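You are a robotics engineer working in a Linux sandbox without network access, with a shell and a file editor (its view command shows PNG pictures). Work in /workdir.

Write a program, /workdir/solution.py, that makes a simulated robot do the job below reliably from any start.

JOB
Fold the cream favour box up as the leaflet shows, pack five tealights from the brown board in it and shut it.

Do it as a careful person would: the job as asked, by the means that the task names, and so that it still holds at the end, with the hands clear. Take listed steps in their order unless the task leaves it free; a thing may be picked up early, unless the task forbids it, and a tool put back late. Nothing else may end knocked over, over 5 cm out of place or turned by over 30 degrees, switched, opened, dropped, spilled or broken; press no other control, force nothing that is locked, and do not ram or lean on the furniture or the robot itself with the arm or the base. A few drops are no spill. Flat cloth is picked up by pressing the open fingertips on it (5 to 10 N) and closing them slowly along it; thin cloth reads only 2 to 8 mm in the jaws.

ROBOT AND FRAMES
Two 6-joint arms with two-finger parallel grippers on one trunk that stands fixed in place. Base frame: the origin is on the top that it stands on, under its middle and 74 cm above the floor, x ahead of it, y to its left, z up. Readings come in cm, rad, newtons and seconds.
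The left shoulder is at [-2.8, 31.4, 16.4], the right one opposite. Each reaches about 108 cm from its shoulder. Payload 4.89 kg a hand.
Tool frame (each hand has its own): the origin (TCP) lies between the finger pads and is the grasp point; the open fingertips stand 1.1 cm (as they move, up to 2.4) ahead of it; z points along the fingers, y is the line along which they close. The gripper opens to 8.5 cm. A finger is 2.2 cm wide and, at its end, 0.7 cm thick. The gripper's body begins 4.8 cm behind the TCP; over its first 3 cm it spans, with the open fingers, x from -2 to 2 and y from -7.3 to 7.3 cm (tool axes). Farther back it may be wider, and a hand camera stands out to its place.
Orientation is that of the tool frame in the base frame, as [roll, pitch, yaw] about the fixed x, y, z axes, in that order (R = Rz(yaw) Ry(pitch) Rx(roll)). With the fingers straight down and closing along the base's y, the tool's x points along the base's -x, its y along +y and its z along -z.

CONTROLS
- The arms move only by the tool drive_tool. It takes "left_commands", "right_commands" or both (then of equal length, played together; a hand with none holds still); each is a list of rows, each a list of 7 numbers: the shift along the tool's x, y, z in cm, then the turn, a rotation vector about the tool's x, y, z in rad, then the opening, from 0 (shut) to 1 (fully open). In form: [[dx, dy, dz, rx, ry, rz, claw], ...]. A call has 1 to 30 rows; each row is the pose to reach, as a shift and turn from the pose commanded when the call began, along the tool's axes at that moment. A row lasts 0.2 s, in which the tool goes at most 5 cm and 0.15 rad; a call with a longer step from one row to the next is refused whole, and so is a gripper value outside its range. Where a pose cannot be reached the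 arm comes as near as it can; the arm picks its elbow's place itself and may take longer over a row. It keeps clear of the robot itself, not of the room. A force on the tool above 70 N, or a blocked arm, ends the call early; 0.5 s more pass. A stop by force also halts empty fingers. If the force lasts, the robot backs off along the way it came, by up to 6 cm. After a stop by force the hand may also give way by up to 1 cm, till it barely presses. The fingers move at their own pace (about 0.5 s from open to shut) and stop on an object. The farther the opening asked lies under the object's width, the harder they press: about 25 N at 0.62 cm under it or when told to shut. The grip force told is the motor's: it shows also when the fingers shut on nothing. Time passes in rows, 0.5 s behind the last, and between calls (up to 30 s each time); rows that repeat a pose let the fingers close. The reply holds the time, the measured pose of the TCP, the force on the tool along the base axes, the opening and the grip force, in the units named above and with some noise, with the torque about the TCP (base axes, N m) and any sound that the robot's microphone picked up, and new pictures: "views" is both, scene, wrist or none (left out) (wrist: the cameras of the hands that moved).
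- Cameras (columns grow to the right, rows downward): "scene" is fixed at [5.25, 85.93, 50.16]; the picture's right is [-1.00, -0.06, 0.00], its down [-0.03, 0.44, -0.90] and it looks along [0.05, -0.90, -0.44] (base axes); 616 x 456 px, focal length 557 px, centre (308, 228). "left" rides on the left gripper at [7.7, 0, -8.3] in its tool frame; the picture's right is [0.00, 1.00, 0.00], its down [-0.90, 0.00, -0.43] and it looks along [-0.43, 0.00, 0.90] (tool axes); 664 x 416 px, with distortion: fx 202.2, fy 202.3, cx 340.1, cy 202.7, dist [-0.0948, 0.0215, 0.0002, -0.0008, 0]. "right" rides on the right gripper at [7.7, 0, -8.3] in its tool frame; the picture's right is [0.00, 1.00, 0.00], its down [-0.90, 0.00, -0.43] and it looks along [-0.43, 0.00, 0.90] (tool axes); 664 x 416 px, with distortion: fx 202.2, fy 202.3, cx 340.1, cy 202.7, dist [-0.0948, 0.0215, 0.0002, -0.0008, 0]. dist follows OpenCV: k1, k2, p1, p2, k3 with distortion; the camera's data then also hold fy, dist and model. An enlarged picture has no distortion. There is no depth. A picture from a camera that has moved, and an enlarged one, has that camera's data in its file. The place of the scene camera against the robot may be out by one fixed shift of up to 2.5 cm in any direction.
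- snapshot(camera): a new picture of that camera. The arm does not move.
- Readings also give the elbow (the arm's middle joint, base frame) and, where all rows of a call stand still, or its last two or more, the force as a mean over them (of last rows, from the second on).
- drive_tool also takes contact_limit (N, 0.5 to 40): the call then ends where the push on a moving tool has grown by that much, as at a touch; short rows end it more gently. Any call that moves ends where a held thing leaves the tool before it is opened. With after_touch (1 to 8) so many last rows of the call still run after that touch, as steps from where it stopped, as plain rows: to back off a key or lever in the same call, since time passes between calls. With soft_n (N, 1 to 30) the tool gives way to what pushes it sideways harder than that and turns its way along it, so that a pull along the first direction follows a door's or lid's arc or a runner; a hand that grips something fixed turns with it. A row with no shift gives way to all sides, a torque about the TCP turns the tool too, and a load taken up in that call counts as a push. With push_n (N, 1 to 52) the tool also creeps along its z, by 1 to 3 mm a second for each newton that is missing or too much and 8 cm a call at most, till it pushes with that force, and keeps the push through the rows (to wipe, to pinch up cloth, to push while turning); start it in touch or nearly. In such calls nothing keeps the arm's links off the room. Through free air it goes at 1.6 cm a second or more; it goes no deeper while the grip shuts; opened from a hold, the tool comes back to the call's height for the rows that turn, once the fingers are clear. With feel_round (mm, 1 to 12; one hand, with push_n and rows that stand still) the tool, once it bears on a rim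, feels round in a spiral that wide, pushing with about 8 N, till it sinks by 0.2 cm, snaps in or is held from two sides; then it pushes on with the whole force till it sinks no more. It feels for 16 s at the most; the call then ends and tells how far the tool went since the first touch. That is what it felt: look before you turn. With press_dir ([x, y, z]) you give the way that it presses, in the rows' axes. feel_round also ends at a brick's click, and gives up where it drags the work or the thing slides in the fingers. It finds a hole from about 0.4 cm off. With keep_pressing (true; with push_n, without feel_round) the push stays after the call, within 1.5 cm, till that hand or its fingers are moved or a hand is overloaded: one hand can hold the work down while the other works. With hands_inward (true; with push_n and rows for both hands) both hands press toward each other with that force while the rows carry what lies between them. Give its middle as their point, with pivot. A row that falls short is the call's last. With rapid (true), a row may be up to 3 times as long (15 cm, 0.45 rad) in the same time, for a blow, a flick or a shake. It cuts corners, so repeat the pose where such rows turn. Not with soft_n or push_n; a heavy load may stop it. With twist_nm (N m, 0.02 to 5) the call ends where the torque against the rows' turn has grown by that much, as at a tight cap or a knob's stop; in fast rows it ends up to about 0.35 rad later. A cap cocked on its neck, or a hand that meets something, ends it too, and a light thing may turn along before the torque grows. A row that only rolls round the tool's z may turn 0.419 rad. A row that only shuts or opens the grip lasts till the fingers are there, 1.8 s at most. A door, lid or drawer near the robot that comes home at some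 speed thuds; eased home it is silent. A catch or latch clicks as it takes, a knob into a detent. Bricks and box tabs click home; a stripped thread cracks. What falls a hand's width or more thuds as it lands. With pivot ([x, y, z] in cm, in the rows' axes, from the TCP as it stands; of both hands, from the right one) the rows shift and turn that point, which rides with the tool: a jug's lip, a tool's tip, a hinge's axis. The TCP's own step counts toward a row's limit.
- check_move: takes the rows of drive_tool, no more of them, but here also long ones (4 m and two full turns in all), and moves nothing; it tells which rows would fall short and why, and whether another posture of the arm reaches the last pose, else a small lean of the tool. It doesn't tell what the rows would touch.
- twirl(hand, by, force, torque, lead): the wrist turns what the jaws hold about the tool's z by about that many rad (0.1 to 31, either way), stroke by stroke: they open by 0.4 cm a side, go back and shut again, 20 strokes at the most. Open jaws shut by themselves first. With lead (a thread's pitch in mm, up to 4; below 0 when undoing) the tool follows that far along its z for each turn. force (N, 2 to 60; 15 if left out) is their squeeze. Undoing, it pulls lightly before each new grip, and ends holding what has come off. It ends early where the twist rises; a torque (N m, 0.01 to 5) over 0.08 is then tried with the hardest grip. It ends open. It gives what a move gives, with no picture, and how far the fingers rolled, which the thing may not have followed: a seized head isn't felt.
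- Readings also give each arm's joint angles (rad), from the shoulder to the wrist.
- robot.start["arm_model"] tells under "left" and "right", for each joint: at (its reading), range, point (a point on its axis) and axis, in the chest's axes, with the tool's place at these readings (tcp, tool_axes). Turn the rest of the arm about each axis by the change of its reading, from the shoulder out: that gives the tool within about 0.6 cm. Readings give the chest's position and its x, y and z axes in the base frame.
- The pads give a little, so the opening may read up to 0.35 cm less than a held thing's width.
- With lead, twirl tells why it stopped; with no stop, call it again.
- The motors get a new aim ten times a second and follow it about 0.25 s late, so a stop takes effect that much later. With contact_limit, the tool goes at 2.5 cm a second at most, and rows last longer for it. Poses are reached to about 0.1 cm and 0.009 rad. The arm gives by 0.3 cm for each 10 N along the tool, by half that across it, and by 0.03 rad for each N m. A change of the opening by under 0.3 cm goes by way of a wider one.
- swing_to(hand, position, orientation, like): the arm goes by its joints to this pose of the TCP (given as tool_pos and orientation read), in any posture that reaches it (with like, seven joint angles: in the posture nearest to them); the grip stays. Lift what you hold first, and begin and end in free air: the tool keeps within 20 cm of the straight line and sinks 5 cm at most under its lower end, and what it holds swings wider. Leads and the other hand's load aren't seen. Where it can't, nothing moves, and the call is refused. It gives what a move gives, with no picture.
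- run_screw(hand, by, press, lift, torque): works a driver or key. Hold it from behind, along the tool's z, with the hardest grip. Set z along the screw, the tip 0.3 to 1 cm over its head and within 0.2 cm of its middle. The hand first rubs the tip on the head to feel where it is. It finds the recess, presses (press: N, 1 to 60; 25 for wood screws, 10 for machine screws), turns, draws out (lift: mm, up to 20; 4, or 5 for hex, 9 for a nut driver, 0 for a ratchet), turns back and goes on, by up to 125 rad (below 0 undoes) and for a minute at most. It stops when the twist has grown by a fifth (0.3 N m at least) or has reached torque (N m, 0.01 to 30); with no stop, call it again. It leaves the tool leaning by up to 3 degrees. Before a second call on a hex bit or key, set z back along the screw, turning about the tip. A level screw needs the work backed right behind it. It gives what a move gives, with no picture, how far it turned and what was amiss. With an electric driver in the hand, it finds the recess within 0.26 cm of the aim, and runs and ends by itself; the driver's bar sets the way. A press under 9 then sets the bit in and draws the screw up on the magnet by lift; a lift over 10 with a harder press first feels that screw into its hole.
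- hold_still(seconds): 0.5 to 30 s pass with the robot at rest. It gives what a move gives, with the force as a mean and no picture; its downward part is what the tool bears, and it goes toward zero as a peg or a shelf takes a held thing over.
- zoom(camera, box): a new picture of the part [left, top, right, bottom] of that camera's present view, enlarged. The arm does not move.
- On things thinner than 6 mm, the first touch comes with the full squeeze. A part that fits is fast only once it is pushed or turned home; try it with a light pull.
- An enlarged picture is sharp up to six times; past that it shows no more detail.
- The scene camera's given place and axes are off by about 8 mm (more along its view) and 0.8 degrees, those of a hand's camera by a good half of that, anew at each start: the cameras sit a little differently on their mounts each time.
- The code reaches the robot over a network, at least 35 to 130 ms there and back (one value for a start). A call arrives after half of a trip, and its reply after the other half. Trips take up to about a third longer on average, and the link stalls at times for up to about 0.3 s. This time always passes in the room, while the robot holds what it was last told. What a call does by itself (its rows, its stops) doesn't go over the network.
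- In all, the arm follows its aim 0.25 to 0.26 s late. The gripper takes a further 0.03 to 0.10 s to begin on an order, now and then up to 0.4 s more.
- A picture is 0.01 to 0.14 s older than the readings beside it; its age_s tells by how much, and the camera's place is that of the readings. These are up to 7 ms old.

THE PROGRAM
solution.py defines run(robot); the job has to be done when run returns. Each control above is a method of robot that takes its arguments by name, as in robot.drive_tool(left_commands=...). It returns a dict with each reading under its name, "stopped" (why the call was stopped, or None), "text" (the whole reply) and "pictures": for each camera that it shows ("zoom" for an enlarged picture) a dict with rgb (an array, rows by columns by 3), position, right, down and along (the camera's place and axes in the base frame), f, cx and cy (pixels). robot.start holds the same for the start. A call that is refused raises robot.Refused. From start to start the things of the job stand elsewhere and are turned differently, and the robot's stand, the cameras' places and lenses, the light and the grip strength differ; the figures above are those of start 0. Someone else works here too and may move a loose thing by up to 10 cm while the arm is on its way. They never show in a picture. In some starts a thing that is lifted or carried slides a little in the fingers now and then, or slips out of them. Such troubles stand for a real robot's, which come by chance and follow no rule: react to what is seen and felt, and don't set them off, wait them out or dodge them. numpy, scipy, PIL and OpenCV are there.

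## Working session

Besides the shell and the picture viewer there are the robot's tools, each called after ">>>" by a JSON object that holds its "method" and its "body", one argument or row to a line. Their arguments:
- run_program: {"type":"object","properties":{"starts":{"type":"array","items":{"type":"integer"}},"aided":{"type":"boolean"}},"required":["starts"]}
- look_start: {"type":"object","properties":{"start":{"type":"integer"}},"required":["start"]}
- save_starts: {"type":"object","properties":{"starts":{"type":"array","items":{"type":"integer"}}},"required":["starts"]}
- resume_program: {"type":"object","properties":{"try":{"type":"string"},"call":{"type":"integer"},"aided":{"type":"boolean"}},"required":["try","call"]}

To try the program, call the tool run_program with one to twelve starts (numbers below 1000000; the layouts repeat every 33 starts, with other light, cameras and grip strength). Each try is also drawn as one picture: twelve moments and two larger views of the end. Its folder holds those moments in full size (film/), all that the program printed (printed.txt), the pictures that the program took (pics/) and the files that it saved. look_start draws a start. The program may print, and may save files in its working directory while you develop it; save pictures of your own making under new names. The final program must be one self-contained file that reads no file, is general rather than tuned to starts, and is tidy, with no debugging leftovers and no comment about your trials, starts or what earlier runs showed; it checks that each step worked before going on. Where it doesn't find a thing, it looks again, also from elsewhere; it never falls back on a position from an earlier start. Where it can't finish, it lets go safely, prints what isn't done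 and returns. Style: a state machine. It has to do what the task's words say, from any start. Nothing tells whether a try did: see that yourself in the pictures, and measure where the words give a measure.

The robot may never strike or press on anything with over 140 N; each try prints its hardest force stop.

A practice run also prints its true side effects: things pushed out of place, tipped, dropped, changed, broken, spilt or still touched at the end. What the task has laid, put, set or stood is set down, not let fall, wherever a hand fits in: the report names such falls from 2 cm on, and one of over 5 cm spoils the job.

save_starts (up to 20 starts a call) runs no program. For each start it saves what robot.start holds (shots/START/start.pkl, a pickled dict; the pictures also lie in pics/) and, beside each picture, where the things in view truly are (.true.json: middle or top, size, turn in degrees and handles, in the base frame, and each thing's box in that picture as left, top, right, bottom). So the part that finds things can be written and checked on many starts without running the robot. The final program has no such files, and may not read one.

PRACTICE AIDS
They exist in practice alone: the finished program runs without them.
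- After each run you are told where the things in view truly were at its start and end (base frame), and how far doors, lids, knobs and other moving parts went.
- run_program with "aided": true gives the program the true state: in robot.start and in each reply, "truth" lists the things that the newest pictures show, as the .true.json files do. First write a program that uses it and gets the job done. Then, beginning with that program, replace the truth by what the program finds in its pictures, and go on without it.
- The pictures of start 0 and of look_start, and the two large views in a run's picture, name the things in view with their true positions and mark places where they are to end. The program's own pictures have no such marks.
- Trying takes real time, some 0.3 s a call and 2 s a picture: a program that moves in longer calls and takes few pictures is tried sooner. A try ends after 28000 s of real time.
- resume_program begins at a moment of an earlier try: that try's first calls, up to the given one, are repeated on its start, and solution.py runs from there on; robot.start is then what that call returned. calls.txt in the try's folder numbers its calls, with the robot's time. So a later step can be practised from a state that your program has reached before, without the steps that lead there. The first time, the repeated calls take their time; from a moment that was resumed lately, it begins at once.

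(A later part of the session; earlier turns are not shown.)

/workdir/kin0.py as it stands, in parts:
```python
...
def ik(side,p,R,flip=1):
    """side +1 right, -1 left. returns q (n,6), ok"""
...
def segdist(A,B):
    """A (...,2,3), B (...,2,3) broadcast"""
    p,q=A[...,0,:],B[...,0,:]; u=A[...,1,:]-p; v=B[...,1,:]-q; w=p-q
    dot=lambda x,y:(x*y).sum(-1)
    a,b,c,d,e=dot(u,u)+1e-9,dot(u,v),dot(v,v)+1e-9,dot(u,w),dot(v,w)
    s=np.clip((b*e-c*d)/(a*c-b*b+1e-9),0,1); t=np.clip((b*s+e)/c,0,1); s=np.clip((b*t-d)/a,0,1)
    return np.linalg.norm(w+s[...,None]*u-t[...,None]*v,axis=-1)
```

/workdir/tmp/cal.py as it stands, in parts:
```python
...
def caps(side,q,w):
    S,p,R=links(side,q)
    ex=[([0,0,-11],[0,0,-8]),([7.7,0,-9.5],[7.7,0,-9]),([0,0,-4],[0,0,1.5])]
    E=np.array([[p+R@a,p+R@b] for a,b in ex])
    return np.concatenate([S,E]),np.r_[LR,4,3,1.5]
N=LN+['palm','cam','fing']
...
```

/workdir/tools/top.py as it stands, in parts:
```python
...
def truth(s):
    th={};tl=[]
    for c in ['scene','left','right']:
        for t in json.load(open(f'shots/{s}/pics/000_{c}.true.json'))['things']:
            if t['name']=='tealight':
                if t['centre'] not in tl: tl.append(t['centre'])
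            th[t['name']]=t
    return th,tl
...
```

View /workdir/tmp/m1.png

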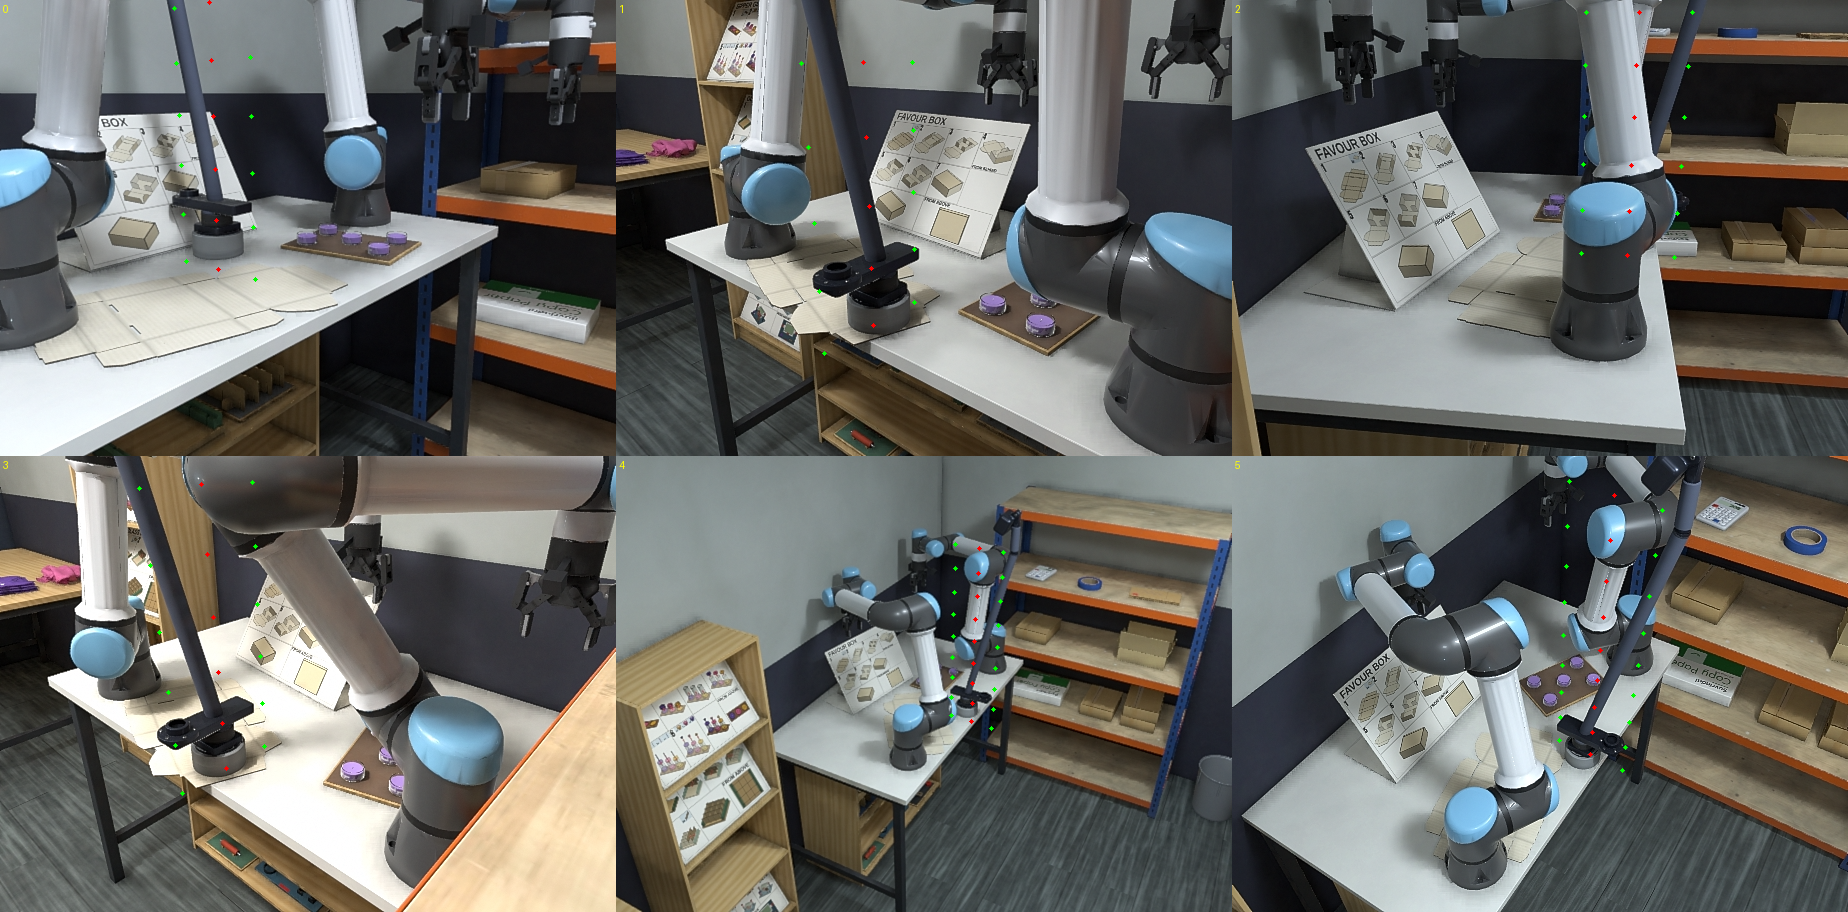

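```bash
cd /workdir; cat >> tmp/cal.py <<'E'
print('----')
P=np.array([[[0,0,10],[-17,0,80.]],[[-10,0,10],[6,0,10]],[[0,0,3],[0,0,5]]]); pr=np.array([1.7,2.5,4.5]); PN=['pole','brk','foot']
res=collections.defaultdict(list)
for d in D:
    if d['kind']!='pole' or 'body' not in d['why']: continue
    q,ok=ik(1,d['p'],d['R']); A,r=caps(1,q,0)
    M=segdist(A[:,None],P[None])-r[:,None]-pr[None]; i,j=np.unravel_index(M.argmin(),M.shape)
    res[N[i],PN[j]].append((int(d['p'][2]),round(float(M[i,j]),1)))
for k,v in res.items(): print(k,sorted(v))
E
python3 tmp/cal.py | sed -n '/----/,$p'
```

```text
----
('palm', 'pole') [(12, -1.2), (14, -1.0), (17, 1.6), (19, 2.3), (21, 1.9), (21, 2.3), (22, -0.5), (25, 2.4), (28, 2.4)]
('palm', 'brk') [(2, -2.3), (3, -2.7), (4, -4.9)]
('w2', 'pole') [(2, 0.1), (3, 0.5), (5, -0.3), (6, -0.2), (9, -0.3), (11, 0.8), (11, 1.1), (12, -0.2), (12, 1.0), (18, 0.2), (19, -0.2), (20, -0.2), (25, -0.3), (28, 0.5), (34, -0.3)]
('cam', 'pole') [(4, -1.8), (14, -1.3), (17, -1.4), (18, -1.3), (18, -0.5), (21, -0.9), (22, -0.8), (22, -0.5), (28, -1.7), (30, -1.6)]
('cam', 'brk') [(4, -3.9), (4, -3.3)]
('fing', 'foot') [(7, 1.1)]
('fing', 'brk') [(6, -2.3), (9, -2.4), (10, -2.0), (10, -0.9), (12, -2.6), (12, -0.8), (13, -1.3), (14, -0.7)]
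('body', 'pole') [(13, -0.4)]
('fing', 'pole') [(16, -0.5), (26, -0.3)]
```

```bash
cd /workdir; for r in 018 019 020; do echo == $r; cut -c1-260 runs/${r}_start1/printed.txt | head -24; done
```

```text
== 018
    2.4 [18.1, 16.4, 0.1] Fn,Ft [12.9  0.4] corner r,t [ 5.06 -0.16]
    5.8 [18.1, 16.4, 0.1] Fn,Ft [13.9  0.4] corner r,t [ 5.07 -0.17]
    11.3 [18.1, 16.4, 0.1] Fn,Ft [12.2  2.6] corner r,t [ 5.07 -0.12]
    16.4 [18.1, 16.4, 0.1] Fn,Ft [11.3  3. ] corner r,t [ 5.02 -0.12]
    21.3 [18.1, 16.4, 0.1] Fn,Ft [8.5 2.1] corner r,t [ 5.05 -0.07]
    30.9 [18.1, 16.4, 0.1] Fn,Ft [8.7 2.8] corner r,t [5.04 0.01]
    40.3 [18.1, 16.4, 0.1] Fn,Ft [5.1 3.2] corner r,t [5.09 0.13]
    46.2 [18.1, 16.4, 0.1] Fn,Ft [10.7  3.1] corner r,t [5.02 0.19]
    54.6 [18.1, 16.4, 0.1] Fn,Ft [15.9  2.5] corner r,t [5.03 0.24]
    65.0 [18.1, 16.4, 0.1] Fn,Ft [22.9  2.2] corner r,t [5.05 0.2 ]
arc 90
    88.8 [18.1, 16.4, 0.1] Fn,Ft [13.2  2.3] corner r,t [ 4.67 -0.01]
  released
    56.2 [18.1, 16.4, 0.1] Fn,Ft [16.   0.7] corner r,t [ 4.84 -0.46]
arc 110
    109.4 [18.1, 16.4, 0.1] Fn,Ft [0.2 1.7] corner r,t [4.14 0.02]
  released
    64.2 [18.1, 16.4, 0.1] Fn,Ft [0.4 1.1] corner r,t [ 3.93 -1.06]
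arc 130
    130.7 [18.1, 16.4, 0.1] Fn,Ft [0.2 2.8] corner r,t [ 4.17 -0.03]
  released
    67.9 [18.1, 16.4, 0.1] Fn,Ft [ 0.7 -0.2] corner r,t [ 3.75 -1.27]
arc 150
    145.3 [18.1, 16.4, 0.1] Fn,Ft [-1.  12.6] corner r,t [ 4.17 -0.05]
== 019
  released 130 0
    13.4 [18.1, 16.3, 0.1] Fn,Ft [1. 0.] corner r,t [3.48 2.46]
  released 130 0
    13.4 [18.2, 16.3, 0.1] Fn,Ft [0.4 0.1] corner r,t [3.45 2.4 ]
  released 130 0
    13.4 [18.2, 16.3, 0.1] Fn,Ft [ 0.3 -0.5] corner r,t [3.39 2.35]
    13.4 [18.2, 16.3, 0.1] Fn,Ft [-0.8 -0.2] corner r,t [-1.73  3.55]
    13.4 [18.2, 16.3, 0.1] Fn,Ft [-0.6 -0.3] corner r,t [-1.71  3.55]
  released 130 10
    13.4 [18.2, 16.3, 0.1] Fn,Ft [-0.4  0.8] corner r,t [3.54 2.43]
    13.4 [18.2, 16.3, 0.1] Fn,Ft [-0.2 -0.8] corner r,t [-1.72  3.57]
    13.4 [18.2, 16.3, 0.1] Fn,Ft [0.5 0.4] corner r,t [-1.72  3.57]
  released 130 30
    13.4 [18.2, 16.3, 0.1] Fn,Ft [ 0.2 -0.1] corner r,t [3.47 2.35]
== 020
    37.4 [18.1, 16.4, 0.1] Fn,Ft [13.1  2. ] corner r,t [ 5.   -0.06]
    13.3 [18.1, 16.4, 0.1] Fn,Ft [0.2 0.8] corner r,t [ 5.83 -1.34]
    60.2 [18.0, 16.5, 0.1] Fn,Ft [-0.6  3. ] corner r,t [ 3.69 -0.72]
    90.0 [18.0, 16.5, 0.1] Fn,Ft [-2.2  3. ] corner r,t [ 3.87 -0.09]
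  released 90 0
    43.7 [18.0, 16.5, 0.1] Fn,Ft [-0.2  0.4] corner r,t [ 3.61 -1.69]
    129.8 [18.0, 16.5, 0.1] Fn,Ft [0.2 2.7] corner r,t [3.95 0.1 ]
  released 130 0
    65.2 [18.0, 16.4, 0.1] Fn,Ft [-0.3  0.1] corner r,t [ 2.65 -2.9 ]
  released 130 0
    68.0 [18.0, 16.4, 0.1] Fn,Ft [-0.4 -0.3] corner r,t [ 2.54 -3.03]
  released 130 0
    70.2 [18.0, 16.4, 0.1] Fn,Ft [-0.4  0.3] corner r,t [ 2.4  -3.12]
    129.6 [18.0, 16.4, 0.1] Fn,Ft [-0.   2.1] corner r,t [3.89 0.05]
    129.9 [18.1, 16.4, 0.1] Fn,Ft [0.  2.3] corner r,t [3.88 0.02]
  released 130 10
    76.8 [18.1, 16.4, 0.1] Fn,Ft [-0.3  0.5] corner r,t [ 2.13 -3.41]
    130.2 [18.1, 16.4, 0.1] Fn,Ft [-0.7  1.9] corner r,t [3.88 0.  ]
    130.1 [18.1, 16.4, 0.1] Fn,Ft [-0.8  2.6] corner r,t [ 3.87 -0.02]
  released 130 30
    77.1 [18.1, 16.4, 0.1] Fn,Ft [0.2 0.1] corner r,t [ 2.03 -3.39]
    77.0 [18.1, 16.3, 0.1] Fn,Ft [-0.5  0.3] corner r,t [ 2.05 -3.38]
```

```bash
cd /workdir; cat > lib1.py <<'E'
import numpy as np, time, pickle, cv2
from collections import namedtuple
from scipy.spatial.transform import Rotation as Rot
np.set_printoptions(precision=2, suppress=True, linewidth=200)
X,Y,Z=np.eye(3)
Pose=namedtuple('Pose','p R w')
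_log=open('log.txt','a')
def log(*a): print(*a,file=_log,flush=True)
def unit(v):
    v=np.asarray(v,float); return v/np.maximum(np.linalg.norm(v,axis=-1,keepdims=True),1e-9)
def rot(axis,deg): return Rot.from_rotvec(unit(axis)*np.radians(deg)).as_matrix()
def sind(a): return np.sin(np.radians(a))
def cosd(a): return np.cos(np.radians(a))
def frame(z,y):
    z=unit(z); y=np.asarray(y,float); y=unit(y-z*(y@z)); return np.column_stack([np.cross(y,z),y,z])
def tipz(w): return 2.4-5.715*(0.995-np.sqrt(1-((np.asarray(w)/2-0.577)/5.715)**2))
def stack(ps): return Pose(*(np.array(a) for a in zip(*ps)))
QLO=np.array([-2.96706,-1.65806,0.03491,-1.15192,-2.96706,-3.05433])+.05; QHI=np.array([2.96706,1.95477,2.86234,4.76475,2.96706,3.05433])-.05
def ik(side,p,R):
    M=np.array([1,side,1.]); p=p*M; zt=R[...,2]*M; xt=R[...,0]*M
    C=p-24.2*zt-[6,-42,16.4]; r=np.hypot(C[...,0],C[...,1])
    q1=np.arctan2(C[...,1],C[...,0])-np.arcsin(np.minimum(13.4/r,1))
    d=np.stack([np.cos(q1),np.sin(q1),0*q1],-1); n=np.cross(Z,d)
    q5=np.arccos(np.clip((zt*n).sum(-1),-1,1)); a=unit(np.cross(zt,n))
    phi=np.arctan2(-a[...,2],(a*d).sum(-1)); W=C-10*a; u=(W*d).sum(-1); h=W[...,2]
    c=(u*u+h*h-42.5**2-39.2**2)/(2*42.5*39.2); q3=np.arccos(np.clip(c,-1,1))
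    q2=np.arctan2(u,h)-np.arctan2(39.2*np.sin(q3),42.5+39.2*np.cos(q3))
    q4=(q2+q3-phi+1.335)%(2*np.pi)-1.335
    q6=np.arctan2((np.cross(-a,xt)*zt).sum(-1),(-a*xt).sum(-1))
    q=np.stack([q1,q2,q3,q4,q5,q6],-1)
    return q,(r>14)&(abs(c)<.97)&(q>QLO).all(-1)&(q<QHI).all(-1)&(np.sin(q5)>.3)
def chain(a,b,n): return [a+(b-a)*t for t in np.linspace(0,1,n)]
RAD=np.repeat([6.1,6.1,5.3,5.6,4.1,4.2,4.2,4.1,3.0,1.2,2.0,1.2],[4,4,9,3,9,4,3,5,1,1,4,4])
def fk(side,q,w=0.):
    q1,q2,q3,q4,q5,q6=[q[...,i,None] for i in range(6)]
    d=np.concatenate([np.cos(q1),np.sin(q1),0*q1],-1); n=np.cross(Z,d)
    B=np.array([6,-42,16.4])+0*d; u=np.sin(q2)*d+np.cos(q2)*Z; f=np.sin(q2+q3)*d+np.cos(q2+q3)*Z
    phi=q2+q3-q4; a=np.cos(phi)*d-np.sin(phi)*Z; b=-np.sin(phi)*d-np.cos(phi)*Z
    z=b*np.sin(q5)+n*np.cos(q5); x=-a*np.cos(q6)-np.cross(z,a)*np.sin(q6); y=np.cross(z,x)
    S=B+13.8*n; E=B+0.7*n+42.5*u; W=E+39.2*f; V=W+12.7*n; C=V+10*a; P=C+24.2*z
    w=np.asarray(w,float)[...,None]; tip=P+tipz(w)*z
    s=chain(B-12*Z,B+2*Z,4)+chain(S-10*n,S+2*n,4)+chain(S+4*u,S+40*u,9)+chain(E+2*n,E+14*n,3)+chain(E+f,E+36*f,9)+chain(W-2*n,W+12*n,4)+chain(V+3*a,V+11*a,3)+chain(C-2*z,C+15.5*z,5)
    s+=[P+8.2*x-9.4*z,P+5.5*x-12*z]
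    s+=[tip+k*(w/2+1.1)*y-5.2*z for k in (1,-1)]+[P+k*(w/4+3.2)*y-7.2*z for k in (1,-1)]+[tip+k*(w/2+.3)*y-h*z for k in (1,-1) for h in (1.2,3)]
    M=np.array([1,side,1.]); z=z*M; x=x*M
    return P*M,np.stack([x,np.cross(z,x),z],-1),np.stack(s,-2)*M
def gaps(A,ra,B,rb):
    d2=(A*A).sum(-1)[...,:,None]+(B*B).sum(-1)[...,None,:]-2*A@np.swapaxes(B,-1,-2)
    return (np.sqrt(np.maximum(d2,0))-ra[:,None]-rb).min((-1,-2))
POLE=np.array(chain(np.array([0,0,10.]),np.array([-17,0,80.]),24)+chain(np.array([-10,0,10.]),np.array([6,0,10.]),7)+[[0,0,4.]]); PR=np.r_[[3.2]*24,[2.7]*7,4.8]
def leaflet_gap(S,r,lf):
    c,yaw=lf; L=(S-[c[0],c[1],0])@rot(Z,yaw)
    v=L[...,1]+9.65
    d=np.maximum.reduce([abs(L[...,0])-21,L[...,2]-26.5,v-19.3,-v,(-v*26.5+L[...,2]*17.5)/np.hypot(26.5,17.5)-.5])
    return (d-r).min(-1)
def room_gap(S,lf):
    own=gaps(S[...,29:,:],RAD[29:],S[...,:14,:],RAD[:14])-3.5
    g=np.minimum(own,gaps(S[...,8:,:],RAD[8:],POLE,PR))
    g=np.minimum(g,(S[...,4:47,2]-RAD[4:47]).min(-1))
    return g if lf is None else np.minimum(g,leaflet_gap(S[...,4:,:],RAD[4:],lf))
class Arm:
    def __init__(s,name,r):
        s.name=name; s.side=1 if name=='right' else -1; s.read(r); s.cmd=Pose(s.p,s.R,8.5 if s.w>8.3 else s.w); s.holding=False
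    def read(s,r):
        n=s.name
        s.p=np.array(r[n+'_tool_pos'],float); s.R=Rot.from_euler('xyz',r[n+'_orientation']).as_matrix()
        s.f=np.array(r[n+'_ft_force'],float); s.w=r[n+'_gripper_width']; s.q=np.delete(r[n+'_joint angles'],2)
        s.tq=np.array(r[n+'_wrist_torque']); s.gf=r[n+'_finger_force']
    def spheres(s): return fk(s.side,s.q,s.w)[2]
class Box:
    def __init__(s,c,yaw): s.c=np.array([c[0],c[1],0.]); s.yaw=yaw; s.B=rot(Z,yaw)
    def __call__(s,ps): return [Pose(s.c+s.B@p,s.B@R,w) for p,R,w in ps]
    def pt(s,*p): return s.c+s.B@np.array(p,float)
class Rig:
    def __init__(s,robot):
        s.robot=robot; s.r=robot.start; s.L=Arm('left',s.r); s.Rt=Arm('right',s.r); s.truth={}; s.tl=[]
        s.n=0; s.take(s.r); s.lf=None; s.extra=[]
    def other(s,a): return s.L if a is s.Rt else s.Rt
    def take(s,r):
        s.r=r
        for h in (s.L,s.Rt):
            if h.name+'_tool_pos' in r: h.read(r)
        s.seen={}
        for t in r.get('truth') or []:
            n=t['name'].replace('cream favour ','').replace('box ',''); s.truth[n]=s.seen[n]=t
        tl=[t['centre'] for t in r.get('truth') or [] if t['name']=='tealight']
        if tl: s.tl=tl
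        return r
    def call(s,name,**k):
        s.n+=1
        return s.take(getattr(s.robot,name)(**k))
    def play(s,paths,v=4.0,w=0.14,views='none',hold=0,**opt):
        paths=dict(paths)
        n=len(next(iter(paths.values())))
        for h in (s.L,s.Rt):
            if h.holding and h not in paths: paths[h]=[h.cmd]*n
        hs=list(paths); rows={h:[] for h in hs}; cur={h:h.cmd for h in hs}
        for i in range(n):
            k=1; rv={}
            for h in hs:
                a,b=cur[h],paths[h][i]; rv[h]=Rot.from_matrix(a.R.T@b.R).as_rotvec()
                k=max(k,int(np.ceil(np.linalg.norm(b.p-a.p)/v-1e-6)),int(np.ceil(np.linalg.norm(rv[h])/w-1e-6)))
            for h in hs:
                a,b=cur[h],paths[h][i]
                rows[h]+=[Pose(a.p+(b.p-a.p)*j/k,a.R@Rot.from_rotvec(rv[h]*j/k).as_matrix(),b.w) for j in range(1,k+1)]
                cur[h]=b
        for h in hs: rows[h]+=[rows[h][-1]]*hold
        N=len(rows[hs[0]]); i=0
        while i<N:
            j=min(N,i+30)
            for h in hs:
                for m in range(i,j):
                    if np.linalg.norm(Rot.from_matrix(h.cmd.R.T@rows[h][m].R).as_rotvec())>2.6: j=m; break
            k={h.name+'_commands':[[*map(float,h.cmd.R.T@(p-h.cmd.p)),*map(float,Rot.from_matrix(h.cmd.R.T@R).as_rotvec()),float(np.clip(c/8.5,0,1))] for p,R,c in rows[h][i:j]] for h in hs}
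            r=s.call('drive_tool',views=views if j==N else 'none',**k,**opt)
            if extra(r): log('   note:',extra(r))
            for h in hs:
                h.cmd=rows[h][j-1]
                if r['stopped'] or 'push_n' in opt or np.linalg.norm(h.cmd.p-h.p)>2:
                    log('  resync',h.name,h.cmd.p,h.p); h.cmd=Pose(h.p,h.R,h.cmd.w)
            if r['stopped']: log('  stopped:',r['stopped'][:90]); break
            i=j
        return r
    def gap(s,a,q,w,other=True):
        S=fk(a.side,q,w+0*q[...,0])[2]; g=room_gap(S,s.lf)
        return np.minimum(g,gaps(S,RAD,s.other(a).spheres(),RAD)) if other else g
    def path_gap(s,a,ps,other=True):
        P=stack(ps); q,ok=ik(a.side,P.p,P.R)
        return np.where(ok,s.gap(a,q,P.w,other),-99).min()
    def lift(s,a,dz,w=None,**k):
        a.holding=False
        return s.play({a:[Pose(a.cmd.p+dz*Z,a.cmd.R,a.cmd.w if w is None else w)]},**k)
    def transit(s,a,goal,zmin=None,**k):
        q1,ok=ik(a.side,goal.p,goal.R); q0=a.q; rng=np.random.default_rng(0); assert ok,goal
        floor=min(goal.p[2],a.p[2])-1 if zmin is None else zmin
        def line(u,v): return np.linspace(u,v,int(abs(u-v).max()/.05)+2)
        need=min(1,s.gap(a,q0,goal.w)-.3,s.gap(a,q1,goal.w)-.3); best=None
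        for it in range(300):
            if it==0: Q=line(q0,q1)
            else:
                via=(q0+q1)/2+rng.normal(size=6)*[.3,.3,.3,.2,.2,.3]*(.5+it/100); Q=np.r_[line(q0,via),line(via,q1)]
            p,R,_=fk(a.side,Q)
            if s.gap(a,Q,goal.w).min()>need and p[:,2].min()>floor and (Q>QLO).all() and (Q<QHI).all() and np.sin(Q[:,4]).min()>.3: break
        else: raise RuntimeError('no path')
        keep=[]; last=0
        for i in range(1,len(Q)):
            if i==len(Q)-1 or np.linalg.norm(p[i+1]-p[last])>4.8 or Rot.from_matrix(R[last].T@R[i+1]).magnitude()>.148: keep.append(i); last=i
        return s.play({a:[Pose(p[i],R[i],goal.w) for i in keep[:-1]]+[goal]},v=4.9,w=.149,**k)
    def park(s,a):
        s.transit(a,Pose(np.array([33,-45.*a.side,42]),frame(-Z,Y),a.cmd.w))
    def ang(s): return {k.replace('left ','L').replace('right ','R'):t['now'] for k,t in s.seen.items() if 'now' in t}
    def box(s):
        t=s.truth['box']; return Box(t['centre'],t['yaw'])
    def st(s,tag,*hs,keys=None):
        a=s.ang(); b=s.seen.get('box')
        log(f"[{s.n}] {tag} t={s.r.get('time')}",*[f"{h.name[0]} d={h.p-h.cmd.p} f={h.f} w={h.w} gf={h.gf}" for h in hs],{k:v for k,v in a.items() if (k in keys if keys else abs(v)>2)},b and (b['centre'],b['yaw'],b['tilt']))
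def extra(r):
    keys=('time','left_','right_','chest','left joints','right joints','stopped in row')
    return ' | '.join(l for l in r['text'].split('\n') if not l.startswith(keys))[:200]
def flip(ps): return [Pose(p,R@rot(Z,180),w) for p,R,w in ps]
def best_roll(g,a,ps,other=True):
    c=[(g.path_gap(a,x,other),i,x) for i,x in enumerate((ps,flip(ps)))]; log('  gaps',[round(float(k[0]),1) for k in c]); return max(c)[2]
def tipat(pt,R,w,y=0.): return Pose(np.asarray(pt,float)-R@[0,y,tipz(w)],R,w)
def above(P,z): return Pose(np.r_[P.p[:2],z],P.R,P.w)
E
cat > e6.py <<'E'
def run(robot):
    g=Rig(robot); L,Rt=g.L,g.Rt; g.lf=((47.9,2.0),-90)
    g.play({L:[above(L.cmd,42)],Rt:[above(Rt.cmd,42)]}); g.park(L)
    # board drag
    bd=Box((15.9,-22.6),-110)
    g.park(Rt)
    ps=best_roll(g,L,bd([tipat([0,0,z],frame(-Z,X),8.5) for z in (10,1.2,0.3)]))
    log(g.path_gap(L,ps))
    # blank drag by right arm
    b=Box((13.4,22.5),3)
    ps=best_roll(g,Rt,b([tipat([0,0,z],frame(-Z,Y),8.5) for z in (10,0.6,-0.3)]))
    g.transit(Rt,ps[0]); g.play({Rt:ps[1:]},hold=2,views='wrist'); g.st('press',Rt)
    P=ps[-1]
    g.play({Rt:[Pose(P.p+[3,-3,0],P.R,8.5)]},v=1,views='wrist'); g.st('drag',Rt)
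    g.play({Rt:[Pose(P.p+[6.6,-4.5,0],rot(Z,-3)@P.R,8.5)]},v=1,hold=2,views='wrist'); g.st('drag',Rt)
    g.lift(Rt,10,views='wrist'); g.st('up',Rt)
    # holder by rows, friction
    b=g.box(); R=rot(X,-10)@frame(-Z,X)
    hp=best_roll(g,L,b([tipat([4,-4,z],rot(Y,15)@R,4) for z in (10,0.6,-0.7)]),False); 
    fp=best_roll(g,Rt,b([tipat([0,y,z],rot(X,20)@frame(-Z,X),0) for y,z in ((-14,10),(-14,0.6),(-14,0),(-16,0))]),False)
    g.transit(Rt,fp[0]); g.transit(L,hp[0]); g.play({L:hp[1:]},hold=2); L.holding=True; g.st('hold',L)
    g.play({Rt:fp[1:3]},hold=2); g.st('press',L,Rt)
    g.play({Rt:[Pose(fp[2].p+[2,0,0],fp[2].R,0)]},v=.4); g.st('slide',L,Rt)
    g.play({Rt:[Pose(fp[2].p+[4,0,0],fp[2].R,0)]},v=.4); g.st('slide',L,Rt)
    g.call('hold_still',seconds=2); g.st('still',L,Rt)
    g.play({Rt:[Pose(fp[2].p+[0,0,0],fp[2].R,0)]},v=.4); g.st('slide',L,Rt)
    g.lift(Rt,10,views='wrist'); g.st('up',L,Rt); g.lift(L,10)
    g.park(L)
    ps=best_roll(g,Rt,bd([tipat([0,0,z],rot(Y,0)@frame(-Z,X),8.5) for z in (10,1.2,0.3)]))
    g.park(Rt); ps=best_roll(g,L,bd([tipat([0,0,z],frame(-Z,X),8.5) for z in (10,1.2,0.3)]))
    g.transit(L,ps[0]); g.play({L:ps[1:]},hold=2,views='wrist'); g.st('board',L); log(g.seen.get('brown board'))
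    P=ps[-1]; g.play({L:[Pose(P.p+[3,0,0],P.R,8.5)]},v=.5,views='wrist'); g.st('board',L); log(g.seen.get('brown board'),g.tl)
    g.lift(L,10)
E
cat lib1.py e6.py > solution.py; cd tmp; python3 -c "
exec(open('../solution.py').read())
q,ok=ik(1,np.array([30,0,5.]),frame(-Z,Y)); p,R,S=fk(1,q,8.5); print(p,R,S.shape,RAD.shape,room_gap(S,((47.9,2.0),-90)))
"
```

```text
[30.  0.  5.] [[-1.  0. -0.]
 [ 0.  1.  0.]
 [ 0.  0. -1.]] (51, 3) (51,) 7.108035341689524
```

>>> {"method": "run_program", "body": {
  "starts": [11],
  "aided": true
}}

```text
start 11: the program ran to its end; ended at 59 s after 25 calls; force stops 0; side effects: none; picture: runs/023_start11/film.png
truly, at the start (base frame, cm): cream favour box middle [13.4, 22.5, 0.2], turned 3.0 degrees; tealight middle [6.8, -24.2, 1.9], turned -127.0 degrees; cream favour box inside top [13.4, 22.6, 0.3], turned 3.0 degrees; tealight middle [9.9, -15.7, 1.9], turned -144.0 degrees; tealight middle [21.9, -29.6, 1.9], turned -76.0 degrees; tealight middle [24.9, -21.1, 1.9], turned -93.0 degrees; box leaflet middle [47.9, 2.0, 13.3], turned -90.0 degrees; cream favour box right front ear middle [25.2, 13.9, 0.2], turned to -0.0 degrees (shut 90.0, open 0.0); brown board middle [15.9, -22.6, 0.5], turned -110.0 degrees; cream favour box inner wall middle [14.3, 7.2, 0.2], turned to 0.0 degrees (shut 90.0, open 0.0); cream favour box wall top middle [14.1, 10.2, 0.2], turned to -0.0 degrees (shut 90.0, open 0.0); cream favour box right side middle [24.7, 23.1, 0.2], turned to -0.0 degrees (shut 90.0, open 0.0)
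truly, at the end (base frame, cm): cream favour box middle [12.8, 22.6, 0.2], turned 2.0 degrees; tealight middle [6.8, -24.2, 1.9], turned -127.0 degrees; cream favour box inside top [12.8, 22.8, 0.3], turned 2.0 degrees; tealight middle [9.9, -15.7, 1.9], turned -144.0 degrees; tealight middle [21.9, -29.6, 1.9], turned -76.0 degrees; tealight middle [24.9, -21.1, 1.9], turned -93.0 degrees; tealight middle [15.9, -22.6, 1.9], turned -110.0 degrees; brown board middle [15.9, -22.6, 0.5], turned -110.0 degrees; box leaflet middle [47.9, 2.0, 13.3], turned -90.0 degrees; cream favour box inner wall middle [13.3, 7.4, 0.2], turned to 0.4 degrees (shut 90.0, open 0.0); cream favour box wall top middle [13.2, 10.3, 0.2], turned to -0.4 degrees (shut 90.0, open 0.0); cream favour box right front ear middle [24.4, 13.8, 0.2], turned to 0.0 degrees (shut 90.0, open 0.0); cream favour box front wall middle [13.1, 13.3, 0.2], turned to 0.1 degrees (shut 90.0, open 0.0); cream favour box left front ear middle [1.8, 13.0, 0.2], turned to 0.0 degrees (shut 90.0, open 0.0)
truly, parts that move: cream favour box right front ear turns from 90 (shut) to 0 (open) degrees: -0 at the start, -0 to -0 on the way, 0 at the end; cream favour box inner wall turns from 90 (shut) to 0 (open) degrees: 0 at the start, 0 to 0.5 on the way, 0.4 at the end; cream favour box wall top turns from 90 (shut) to 0 (open) degrees: -0 at the start, -0.5 to -0 on the way, -0.4 at the end; cream favour box right side turns from 90 (shut) to 0 (open) degrees: -0 at the start, -0 to 0.1 on the way, 0.1 at the end; cream favour box right lid wing turns from 90 (shut) to 0 (open) degrees: 0 at the start, 0 to 0.1 on the way, 0.1 at the end; cream favour box right back ear turns from 90 (shut) to 0 (open) degrees: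 0 at the start, 0 to 0.1 on the way, 0.1 at the end; cream favour box front wall turns from 90 (shut) to 0 (open) degrees: -0 at the start, -0 to 0.1 on the way, 0.1 at the end; cream favour box back wall turns from 90 (shut) to 0 (open) degrees: -0 at the start, -0 to 0.1 on the way, 0 at the end
```

```bash
cd /workdir; cat $(ls -d runs/* | tail -1)/log.txt
```

```text
   note: head pan, tilt: [-0.131, 1.25]
   note: head pan, tilt: [-0.131, 1.25]
   note: head pan, tilt: [-0.131, 1.25]
  gaps [-5.8, -5.8]
-5.80851607282318
  gaps [-5.4, -5.4]
   note: head pan, tilt: [-0.131, 1.25]
   note: right hand out of reach, approached as far as the arm can: row 6 (row 6: the arm would meet the other arm; short by 2.2 cm and 0.052 rad) | head pan, tilt: [-0.131, 1.25]
  resync right [13.4  22.5  11.09] [20.94 19.37 14.48]
   note: right hand out of reach, approached as far as the arm can: row 1 (row 1: the arm would meet the other arm; short by 3.7 cm and 0.052 rad) | head pan, tilt: [-0.131, 1.25]
  resync right [13.4  22.5   0.79] [20.96 19.36 14.48]
[6] press t=16.4 r d=[0. 0. 0.] f=[ 0.2 -0.4 -0.7] w=8.52 gf=0.0 {} ([13.4, 22.5, 0.2], 3.0, 0)
   note: right hand out of reach, approached as far as the arm can: row 1 (row 1: the arm would meet the other arm; short by 1.0 cm and 0.017 rad) | head pan, tilt: [-0.131, 1.25]
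  resync right [16.4  19.5   0.79] [20.96 19.36 14.48]
[7] drag t=17.3 r d=[0. 0. 0.] f=[-0.5  0.1  0.4] w=8.52 gf=0.0 {} ([13.4, 22.5, 0.2], 3.0, 0)
   note: right hand out of reach, approached as far as the arm can: row 1 (row 1: the arm would meet the other arm; short by 1.0 cm and 0.017 rad) | head pan, tilt: [-0.131, 1.25]
  resync right [20.   18.    0.79] [20.96 19.36 14.48]
[8] drag t=18.1 r d=[0. 0. 0.] f=[ 0.4  0.8 -0.8] w=8.52 gf=0.1 {} ([13.4, 22.5, 0.2], 3.0, 0)
   note: head pan, tilt: [-0.131, 1.25]
[9] up t=19.4 r d=[ 0.01 -0.02  0.04] f=[0.4 0.1 0.7] w=8.52 gf=0.0 {} ([13.4, 22.5, 0.2], 3.0, 0)
  gaps [0.9, 0.9]
  gaps [1.4, 1.4]
   note: head pan, tilt: [-0.131, 1.25]
   note: head pan, tilt: [-0.131, 1.25]
   note: head pan, tilt: [-0.131, 1.25]
[12] hold t=27.9 l d=[ 0.36 -0.23  0.61] f=[ 3.9  0.9 20.5] w=4.33 gf=4.5 {} ([12.9, 22.6, 0.2], 2.0, 0)
   note: head pan, tilt: [-0.131, 1.25]
[13] press t=29.8 l d=[ 0.33 -0.23  0.61] f=[ 3.2  1.3 20.8] w=4.33 gf=5.3 r d=[0.03 0.01 0.64] f=[-1.7 -0.6 15. ] w=0.03 gf=29.3 {} ([12.9, 22.6, 0.2], 2.0, 0)
   note: head pan, tilt: [-0.131, 1.25]
[14] slide t=31.4 l d=[ 0.32 -0.23  0.61] f=[ 4.   0.8 20.5] w=4.33 gf=4.9 r d=[-0.12  0.07  0.61] f=[-9.4  0.7 15.5] w=0.03 gf=28.4 {} ([12.9, 22.6, 0.2], 2.0, 0)
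   note: head pan, tilt: [-0.131, 1.25]
[15] slide t=33.1 l d=[ 0.32 -0.23  0.61] f=[ 4.4  0.5 20.7] w=4.33 gf=5.0 r d=[-0.2   0.13  0.63] f=[-10.1   0.   15.9] w=0.03 gf=29.0 {} ([12.9, 22.6, 0.2], 2.0, 0)
[16] still t=35.7 l d=[ 0.32 -0.23  0.61] f=[ 4.2  0.4 20.7] w=4.33 gf=4.3 r d=[-0.19  0.13  0.63] f=[-9.2 -0.6 16. ] w=0.03 gf=29.2 {} ([12.9, 22.6, 0.2], 2.0, 0)
   note: head pan, tilt: [-0.131, 1.25]
[17] slide t=38.4 l d=[ 0.31 -0.23  0.61] f=[ 2.9  0.  21.2] w=4.33 gf=4.4 r d=[0.33 0.06 0.63] f=[ 8.   0.5 13.7] w=0.03 gf=29.1 {} ([12.9, 22.6, 0.2], 2.0, 0)
   note: head pan, tilt: [-0.131, 1.25]
[18] up t=39.6 l d=[ 0.31 -0.23  0.61] f=[ 2.6  1.1 21.3] w=4.33 gf=4.5 r d=[ 0.09 -0.06  0.2 ] f=[ 0.6 -0.5 -0.1] w=0.03 gf=31.6 {} ([12.9, 22.6, 0.2], 2.0, 0)
   note: head pan, tilt: [-0.131, 1.25]
  resync left [18.16 19.13 11.44] [18.08 18.85  4.71]
  stopped: stopped in row 3 (left hand): the held thing left the tool; the commanded pose is now the 
   note: head pan, tilt: [-0.131, 1.25]
  gaps [-99.0, -99.0]
   note: head pan, tilt: [-0.131, 1.25]
  gaps [-5.9, -5.9]
   note: left hand out of reach, approached as far as the arm can: row 26 (row 26: the arm would meet the other arm; short by 1.1 cm and 0.0 rad) | head pan, tilt: [-0.131, 1.25] | stops so far: 1
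  resync left [ 15.9  -22.6   11.09] [ 26.33 -17.45  16.06]
  stopped: stopped in row 26 (left hand): the arm was blocked (arm near the other arm); the commanded
   note: left hand out of reach, approached as far as the arm can: row 2 (row 2: the arm would meet the other arm; short by 2.7 cm and 0.0 rad) | head pan, tilt: [-0.131, 1.25] | stops so far: 1
  resync left [ 15.9  -22.6    1.39] [ 23.72 -18.74  12.68]
[23] board t=56.6 l d=[0. 0. 0.] f=[-0.4 -0.4 -0.6] w=8.51 gf=0.1 {} ([12.8, 22.6, 0.2], 2.0, 0)
{'name': 'brown board', 'centre': [15.9, -22.6, 0.5], 'size': [17.0, 24.0, 0.9], 'yaw': -110.0, 'tilt': 0, 'foot_top_z': [0.0, 0.9]}
   note: left hand out of reach, approached as far as the arm can: row 1 (row 1: the arm would meet the other arm; short by 0.4 cm and 0.0 rad) | head pan, tilt: [-0.131, 1.25] | stops so far: 1
  resync left [ 18.9  -22.6    1.39] [ 23.65 -18.72  12.59]
[24] board t=57.5 l d=[0. 0. 0.] f=[ 0.5 -0.1  0. ] w=8.51 gf=0.1 {} ([12.8, 22.6, 0.2], 2.0, 0)
{'name': 'brown board', 'centre': [15.9, -22.6, 0.5], 'size': [17.0, 24.0, 0.9], 'yaw': -110.0, 'tilt': 0, 'foot_top_z': [0.0, 0.9]} [[6.8, -24.2, 1.9], [9.9, -15.7, 1.9], [21.9, -29.6, 1.9], [24.9, -21.1, 1.9], [15.9, -22.6, 1.9]]
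   note: head pan, tilt: [-0.131, 1.25] | stops so far: 1
```

```bash
cd /workdir/tmp; cat > park.py <<'E'
exec(open('../lib1.py').read())
import itertools
pts=[]
for x in (2,10,18,26):
  for y in (-30,-20,-10,0):
    for lean in (0,):
      for z in (2,16):
        q,ok=ik(-1,np.array([x,y,z*1.]),frame(-Z,Y))
        if ok and not(abs(y)<12 and x<12): pts.append((x,y,z,fk(-1,q,8.5)[2]))
S=np.array([p[3] for p in pts]); res=[]
for q1,q2,q3 in itertools.product(np.arange(-1.6,2.9,.2),np.arange(-.6,.61,.2),np.arange(.6,2.6,.2)):
    q=np.array([q1,q2,q3,q2+q3,1.57,0]); p,R,B=fk(1,q,8.5)
    if (B[:,1]-RAD).min()<-64 or room_gap(B,None)<3 or p[2]<34 or B[:,0].min()<-25 or B[:,0].max()>55 or B[:,2].max()>85: continue
    G=gaps(S,RAD,B,RAD); res.append((np.minimum(G,6).mean(),G.min(),q[:3],p))
for r in sorted(res,key=lambda r:-r[0])[:12]: print(*r)
E
python3 park.py
```

```text
4.835934115032088 -0.31710832801987543 [ 1.8 -0.2  1.2] [-14.92 -11.41  55.03]
4.799075734664167 -1.038540172075452 [ 1.4 -0.4  1.2] [ -3.56 -18.46  58.66]
4.799075734664167 -1.038540172075452 [ 1.4 -0.4  1.4] [ -2.73 -13.67  52.52]
4.749790127282804 -1.8500565057390936 [ 1.2 -0.4  1.2] [  1.31 -17.03  58.66]
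4.749790127282804 -1.8500565057390936 [ 1.2 -0.4  1.4] [  3.07 -12.5   52.52]
4.749790127282804 -1.8500565057390936 [ 1.2 -0.2  1.2] [ 6.01 -4.94 55.03]
4.503497504546501 -3.1616404310773056 [ 1.  -0.4  1.2] [  6.36 -16.6   58.66]
4.503497504546501 -3.1616404310773056 [ 1.  -0.4  1.4] [  8.99 -12.5   52.52]
4.503497504546501 -3.1616404310773056 [ 1.  -0.2  1.2] [13.37 -5.68 55.03]
4.410131263109325 -1.038540172075452 [ 1.4 -0.4  1.6] [ -2.13 -10.17  45.55]
4.373049239945487 -3.6911209289072255 [1. 0. 1.] [17.93  1.42 55.88]
4.3334950107031815 -1.8500565057390936 [1.2 0.  1. ] [ 9.07  2.93 55.88]
```

```bash
cd /workdir; python3 - <<'E'
s=open('lib1.py').read()
s=s.replace("keys=('time',","keys=('head pan','stops so far','time',")
s=s.replace("""            for h in hs:
                h.cmd=rows[h][j-1]
""","""            if r['stopped'] and 'left the tool' in r['stopped']:
                m=int(re.search(r'row (\\d+)',r['stopped'])[1]); log('  lost at row',i+m,'of',N); s.lost=True
                for h in hs: h.cmd=Pose(h.p,h.R,h.cmd.w)
                i=min(i+m,j-1); continue
            for h in hs:
                h.cmd=rows[h][j-1]
""").replace("import numpy as np, time,","import numpy as np, re, time,")
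s=s.replace("""        s.transit(a,Pose(np.array([33,-45.*a.side,42]),frame(-Z,Y),a.cmd.w))""","""        p,R,_=fk(a.side,np.array([1.2,-.3,1.2,.9,1.57,0.]))
        s.transit(a,Pose(p,R,a.cmd.w))""")
open('lib1.py','w').write(s)
E
cat > ops1.py <<'E'
def drag(g,a,b,to,at=(0,0),ydir=Y,depth=.7,z=.3,w=8.5):
    n=int(max(np.linalg.norm(to.c-b.c)/2,abs(to.yaw-b.yaw)/5))+2
    P=lambda h:tipat([*at,h],frame(-Z,ydir),w)
    ps=b([P(9),P(z+.3),P(z-depth)])+[Box(b.c+(to.c-b.c)*t,b.yaw+(to.yaw-b.yaw)*t)([P(z-depth)])[0] for t in np.linspace(0,1,n)]+to([P(z+.2),P(9)])
    ps=best_roll(g,a,ps); g.transit(a,ps[0]); g.play({a:ps[1:]},views='wrist'); g.st('dragged',a)
def flap_pose(hinge,u,a,lean,w,press,cmd=None):
    y=cosd(lean)*u+sind(lean)*Z; R=frame(sind(lean)*u-cosd(lean)*Z,y)
    P=tipat(np.asarray(hinge,float)-a*u+(.3-press)*Z,R,w,-w/2-.65)
    return Pose(P.p,R,w if cmd is None else cmd)
def stick(L,a,s,lean):
    k=(s+.3*cosd(lean)+a*sind(lean))/L
    return L*np.sqrt(1-k*k)+a*cosd(lean)-.65, lean+np.degrees(np.arcsin(k))
def quant(ps,w0):
    out=[]
    for P in ps:
        if abs(P.w-w0)>=.315: w0=P.w
        out.append(Pose(P.p,P.R,w0))
    return out
def fold_flap(g,arm,b,hinge,u,L,name,press=1.0,pre=.5,dwell=0,wend=1.3):
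    u=np.array(u,float); a=min(8.5+.65-L-.75,4.3); F=lambda *k:b([flap_pose(hinge,u,*k)])[0]
    ps=[F(a,-2,8.5,-9),F(a,-2,8.5,0),F(a,30,1,0)]; fl=(lambda x:x) if g.path_gap(arm,ps)>=g.path_gap(arm,flip(ps)) else flip
    log('gap',g.path_gap(arm,fl(ps)))
    def go(ps,tag,**k):
        g.play({arm:quant(fl(ps),arm.cmd.w)},views='wrist',**k); g.st(tag,arm,keys=[name])
    g.transit(arm,fl(ps)[0]); w0=L+a-.65
    go([F(a,-2,8.5,-.3),F(a,-1,8.5,.5),F(a,0,8.5,press),F(a,0,w0+.35,press),F(a,0,w0,press),F(a,0,w0,press,w0-pre)],'squeeze',hold=2)
    for s,top in ((0,18),(.6,24)):
        if s: go([F(a,0,8.5,press),F(a,0,w0+.35,press),F(a,0,w0,press),F(a,0,w0,press,w0-pre)],'squeeze',hold=1)
        for l0 in range(0,top,6):
            ps=[]
            for lean in (l0+2,l0+4,l0+6):
                w,th=stick(L,a,s,lean); ps.append(F(a,lean,w,press,w-pre))
            go(ps,f'lean {lean} th {th:.0f} w {w:.2f}')
        go([F(a,top,x,press) for x in np.linspace(w+.4,8.5,3)]+[F(a,0,8.5,press)],'rest')
    s=1.6; ps=[F(a,0,w0,press)]
    for lean in range(0,27,3):
        w,th=stick(L,a,s,lean); ps.append(F(a,lean,w,press,w-pre*.7))
    go(ps,f'lean {lean} th {th:.0f} w {w:.2f}')
    for ws in np.array_split(np.linspace(w-.75,wend,12),4):
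        go([F(a,min(30,24+(w-x)*2),x,press) for x in ws],f'close {ws[-1]:.2f}')
    if dwell: g.call('hold_still',seconds=dwell)
    go([F(a,30,x,press) for x in np.linspace(wend+.8,7.5,6)]+[F(a,15,7.5,0),F(a,10,7.5,-9)],'done')
E
cat > e7.py <<'E'
def run(robot):
    g=Rig(robot); L,Rt=g.L,g.Rt; g.lf=((47.9,2.0),-90)
    g.play({L:[above(L.cmd,42)],Rt:[above(Rt.cmd,42)]}); g.park(Rt)
    bd=Box((15.9,-22.6),-110)
    drag(g,L,bd,Box((18.9,-23.6),-100),ydir=X,z=.9); log(g.seen.get('brown board'),g.tl)
    g.transit(L,Pose(np.array([30,30,35.]),frame(-Z,Y),8.5)); g.transit(Rt,Pose(np.array([30,-20,35.]),frame(-Z,Y),8.5)); g.park(L)
    drag(g,Rt,Box((13.4,22.5),3),Box((20,15),0))
    fold_flap(g,Rt,g.box(),[8.66,0,0],X,5.26,'Rside',dwell=8)
E
cat lib1.py ops1.py e7.py > solution.py
```

```text
(no output)
```

>>> {"method": "run_program", "body": {
  "starts": [11],
  "aided": true
}}

```text
start 11: the program ran to its end; ended at 80 s after 32 calls; force stops 0; side effects: none; picture: runs/024_start11/film.png
truly, at the start (base frame, cm): cream favour box middle [13.4, 22.5, 0.2], turned 3.0 degrees; tealight middle [6.8, -24.2, 1.9], turned -127.0 degrees; cream favour box inside top [13.4, 22.6, 0.3], turned 3.0 degrees; tealight middle [9.9, -15.7, 1.9], turned -144.0 degrees; tealight middle [21.9, -29.6, 1.9], turned -76.0 degrees; tealight middle [24.9, -21.1, 1.9], turned -93.0 degrees; box leaflet middle [47.9, 2.0, 13.3], turned -90.0 degrees; cream favour box right front ear middle [25.2, 13.9, 0.2], turned to -0.0 degrees (shut 90.0, open 0.0); brown board middle [15.9, -22.6, 0.5], turned -110.0 degrees; cream favour box inner wall middle [14.3, 7.2, 0.2], turned to 0.0 degrees (shut 90.0, open 0.0); cream favour box wall top middle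 [14.1, 10.2, 0.2], turned to -0.0 degrees (shut 90.0, open 0.0); cream favour box right side middle [24.7, 23.1, 0.2], turned to -0.0 degrees (shut 90.0, open 0.0)
truly, at the end (base frame, cm): cream favour box middle [16.5, 17.7, 0.2], turned 1.0 degrees; tealight middle [8.7, -25.5, 1.9], turned -124.0 degrees; cream favour box inside top [16.5, 17.9, 0.3], turned 1.0 degrees; tealight middle [11.3, -16.9, 1.9], turned -140.0 degrees; tealight middle [24.1, -30.0, 1.9], turned -73.0 degrees; tealight middle [26.6, -21.4, 1.9], turned -89.0 degrees; tealight middle [17.7, -23.4, 1.9], turned -106.0 degrees; cream favour box right side middle [27.8, 17.9, 0.5], turned to 7.9 degrees (shut 90.0, open 0.0); cream favour box right front ear middle [27.9, 8.7, 0.5], turned to 0.2 degrees (shut 90.0, open 0.0); cream favour box right back ear middle [27.6, 27.2, 0.5], turned to 0.3 degrees (shut 90.0, open 0.0); cream favour box front wall middle [16.7, 8.4, 0.2], turned to 0.1 degrees (shut 90.0, open 0.0); cream favour box back wall middle [16.3, 27.1, 0.2], turned to -0.0 degrees (shut 90.0, open 0.0); cream favour box wall top middle [16.7, 5.4, 0.2], turned to -0.0 degrees (shut 90.0, open 0.0); cream favour box right lid wing middle [26.3, 36.3, 0.2], turned to 0.2 degrees (shut 90.0, open 0.0); cream favour box inner wall middle [16.8, 2.5, 0.2], turned to -0.0 degrees (shut 90.0, open 0.0); box leaflet middle [47.9, 2.0, 13.3], turned -90.0 degrees
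truly, parts that move: cream favour box right front ear turns from 90 (shut) to 0 (open) degrees: -0 at the start, -0 to 0.2 on the way, 0.2 at the end; cream favour box inner wall turns from 90 (shut) to 0 (open) degrees: 0 at the start, 0 to 0 on the way, -0 at the end; cream favour box wall top turns from 90 (shut) to 0 (open) degrees: -0 at the start, -0.1 to -0 on the way, -0 at the end; cream favour box right side turns from 90 (shut) to 0 (open) degrees: -0 at the start, -0 to 28.3 on the way, 7.9 at the end; cream favour box front wall turns from 90 (shut) to 0 (open) degrees: -0 at the start, -0 to 0.1 on the way, 0.1 at the end; cream favour box left front ear turns from 90 (shut) to 0 (open) degrees: -0 at the start, -0 to 0.2 on the way, 0.2 at the end; cream favour box right back ear turns from 90 (shut) to 0 (open) degrees: 0 at the start, 0 to 0.3 on the way, 0.3 at the end; cream favour box right lid wing turns from 90 (shut) to 0 (open) degrees: 0 at the start, 0 to 0.2 on the way, 0.2 at the end
```

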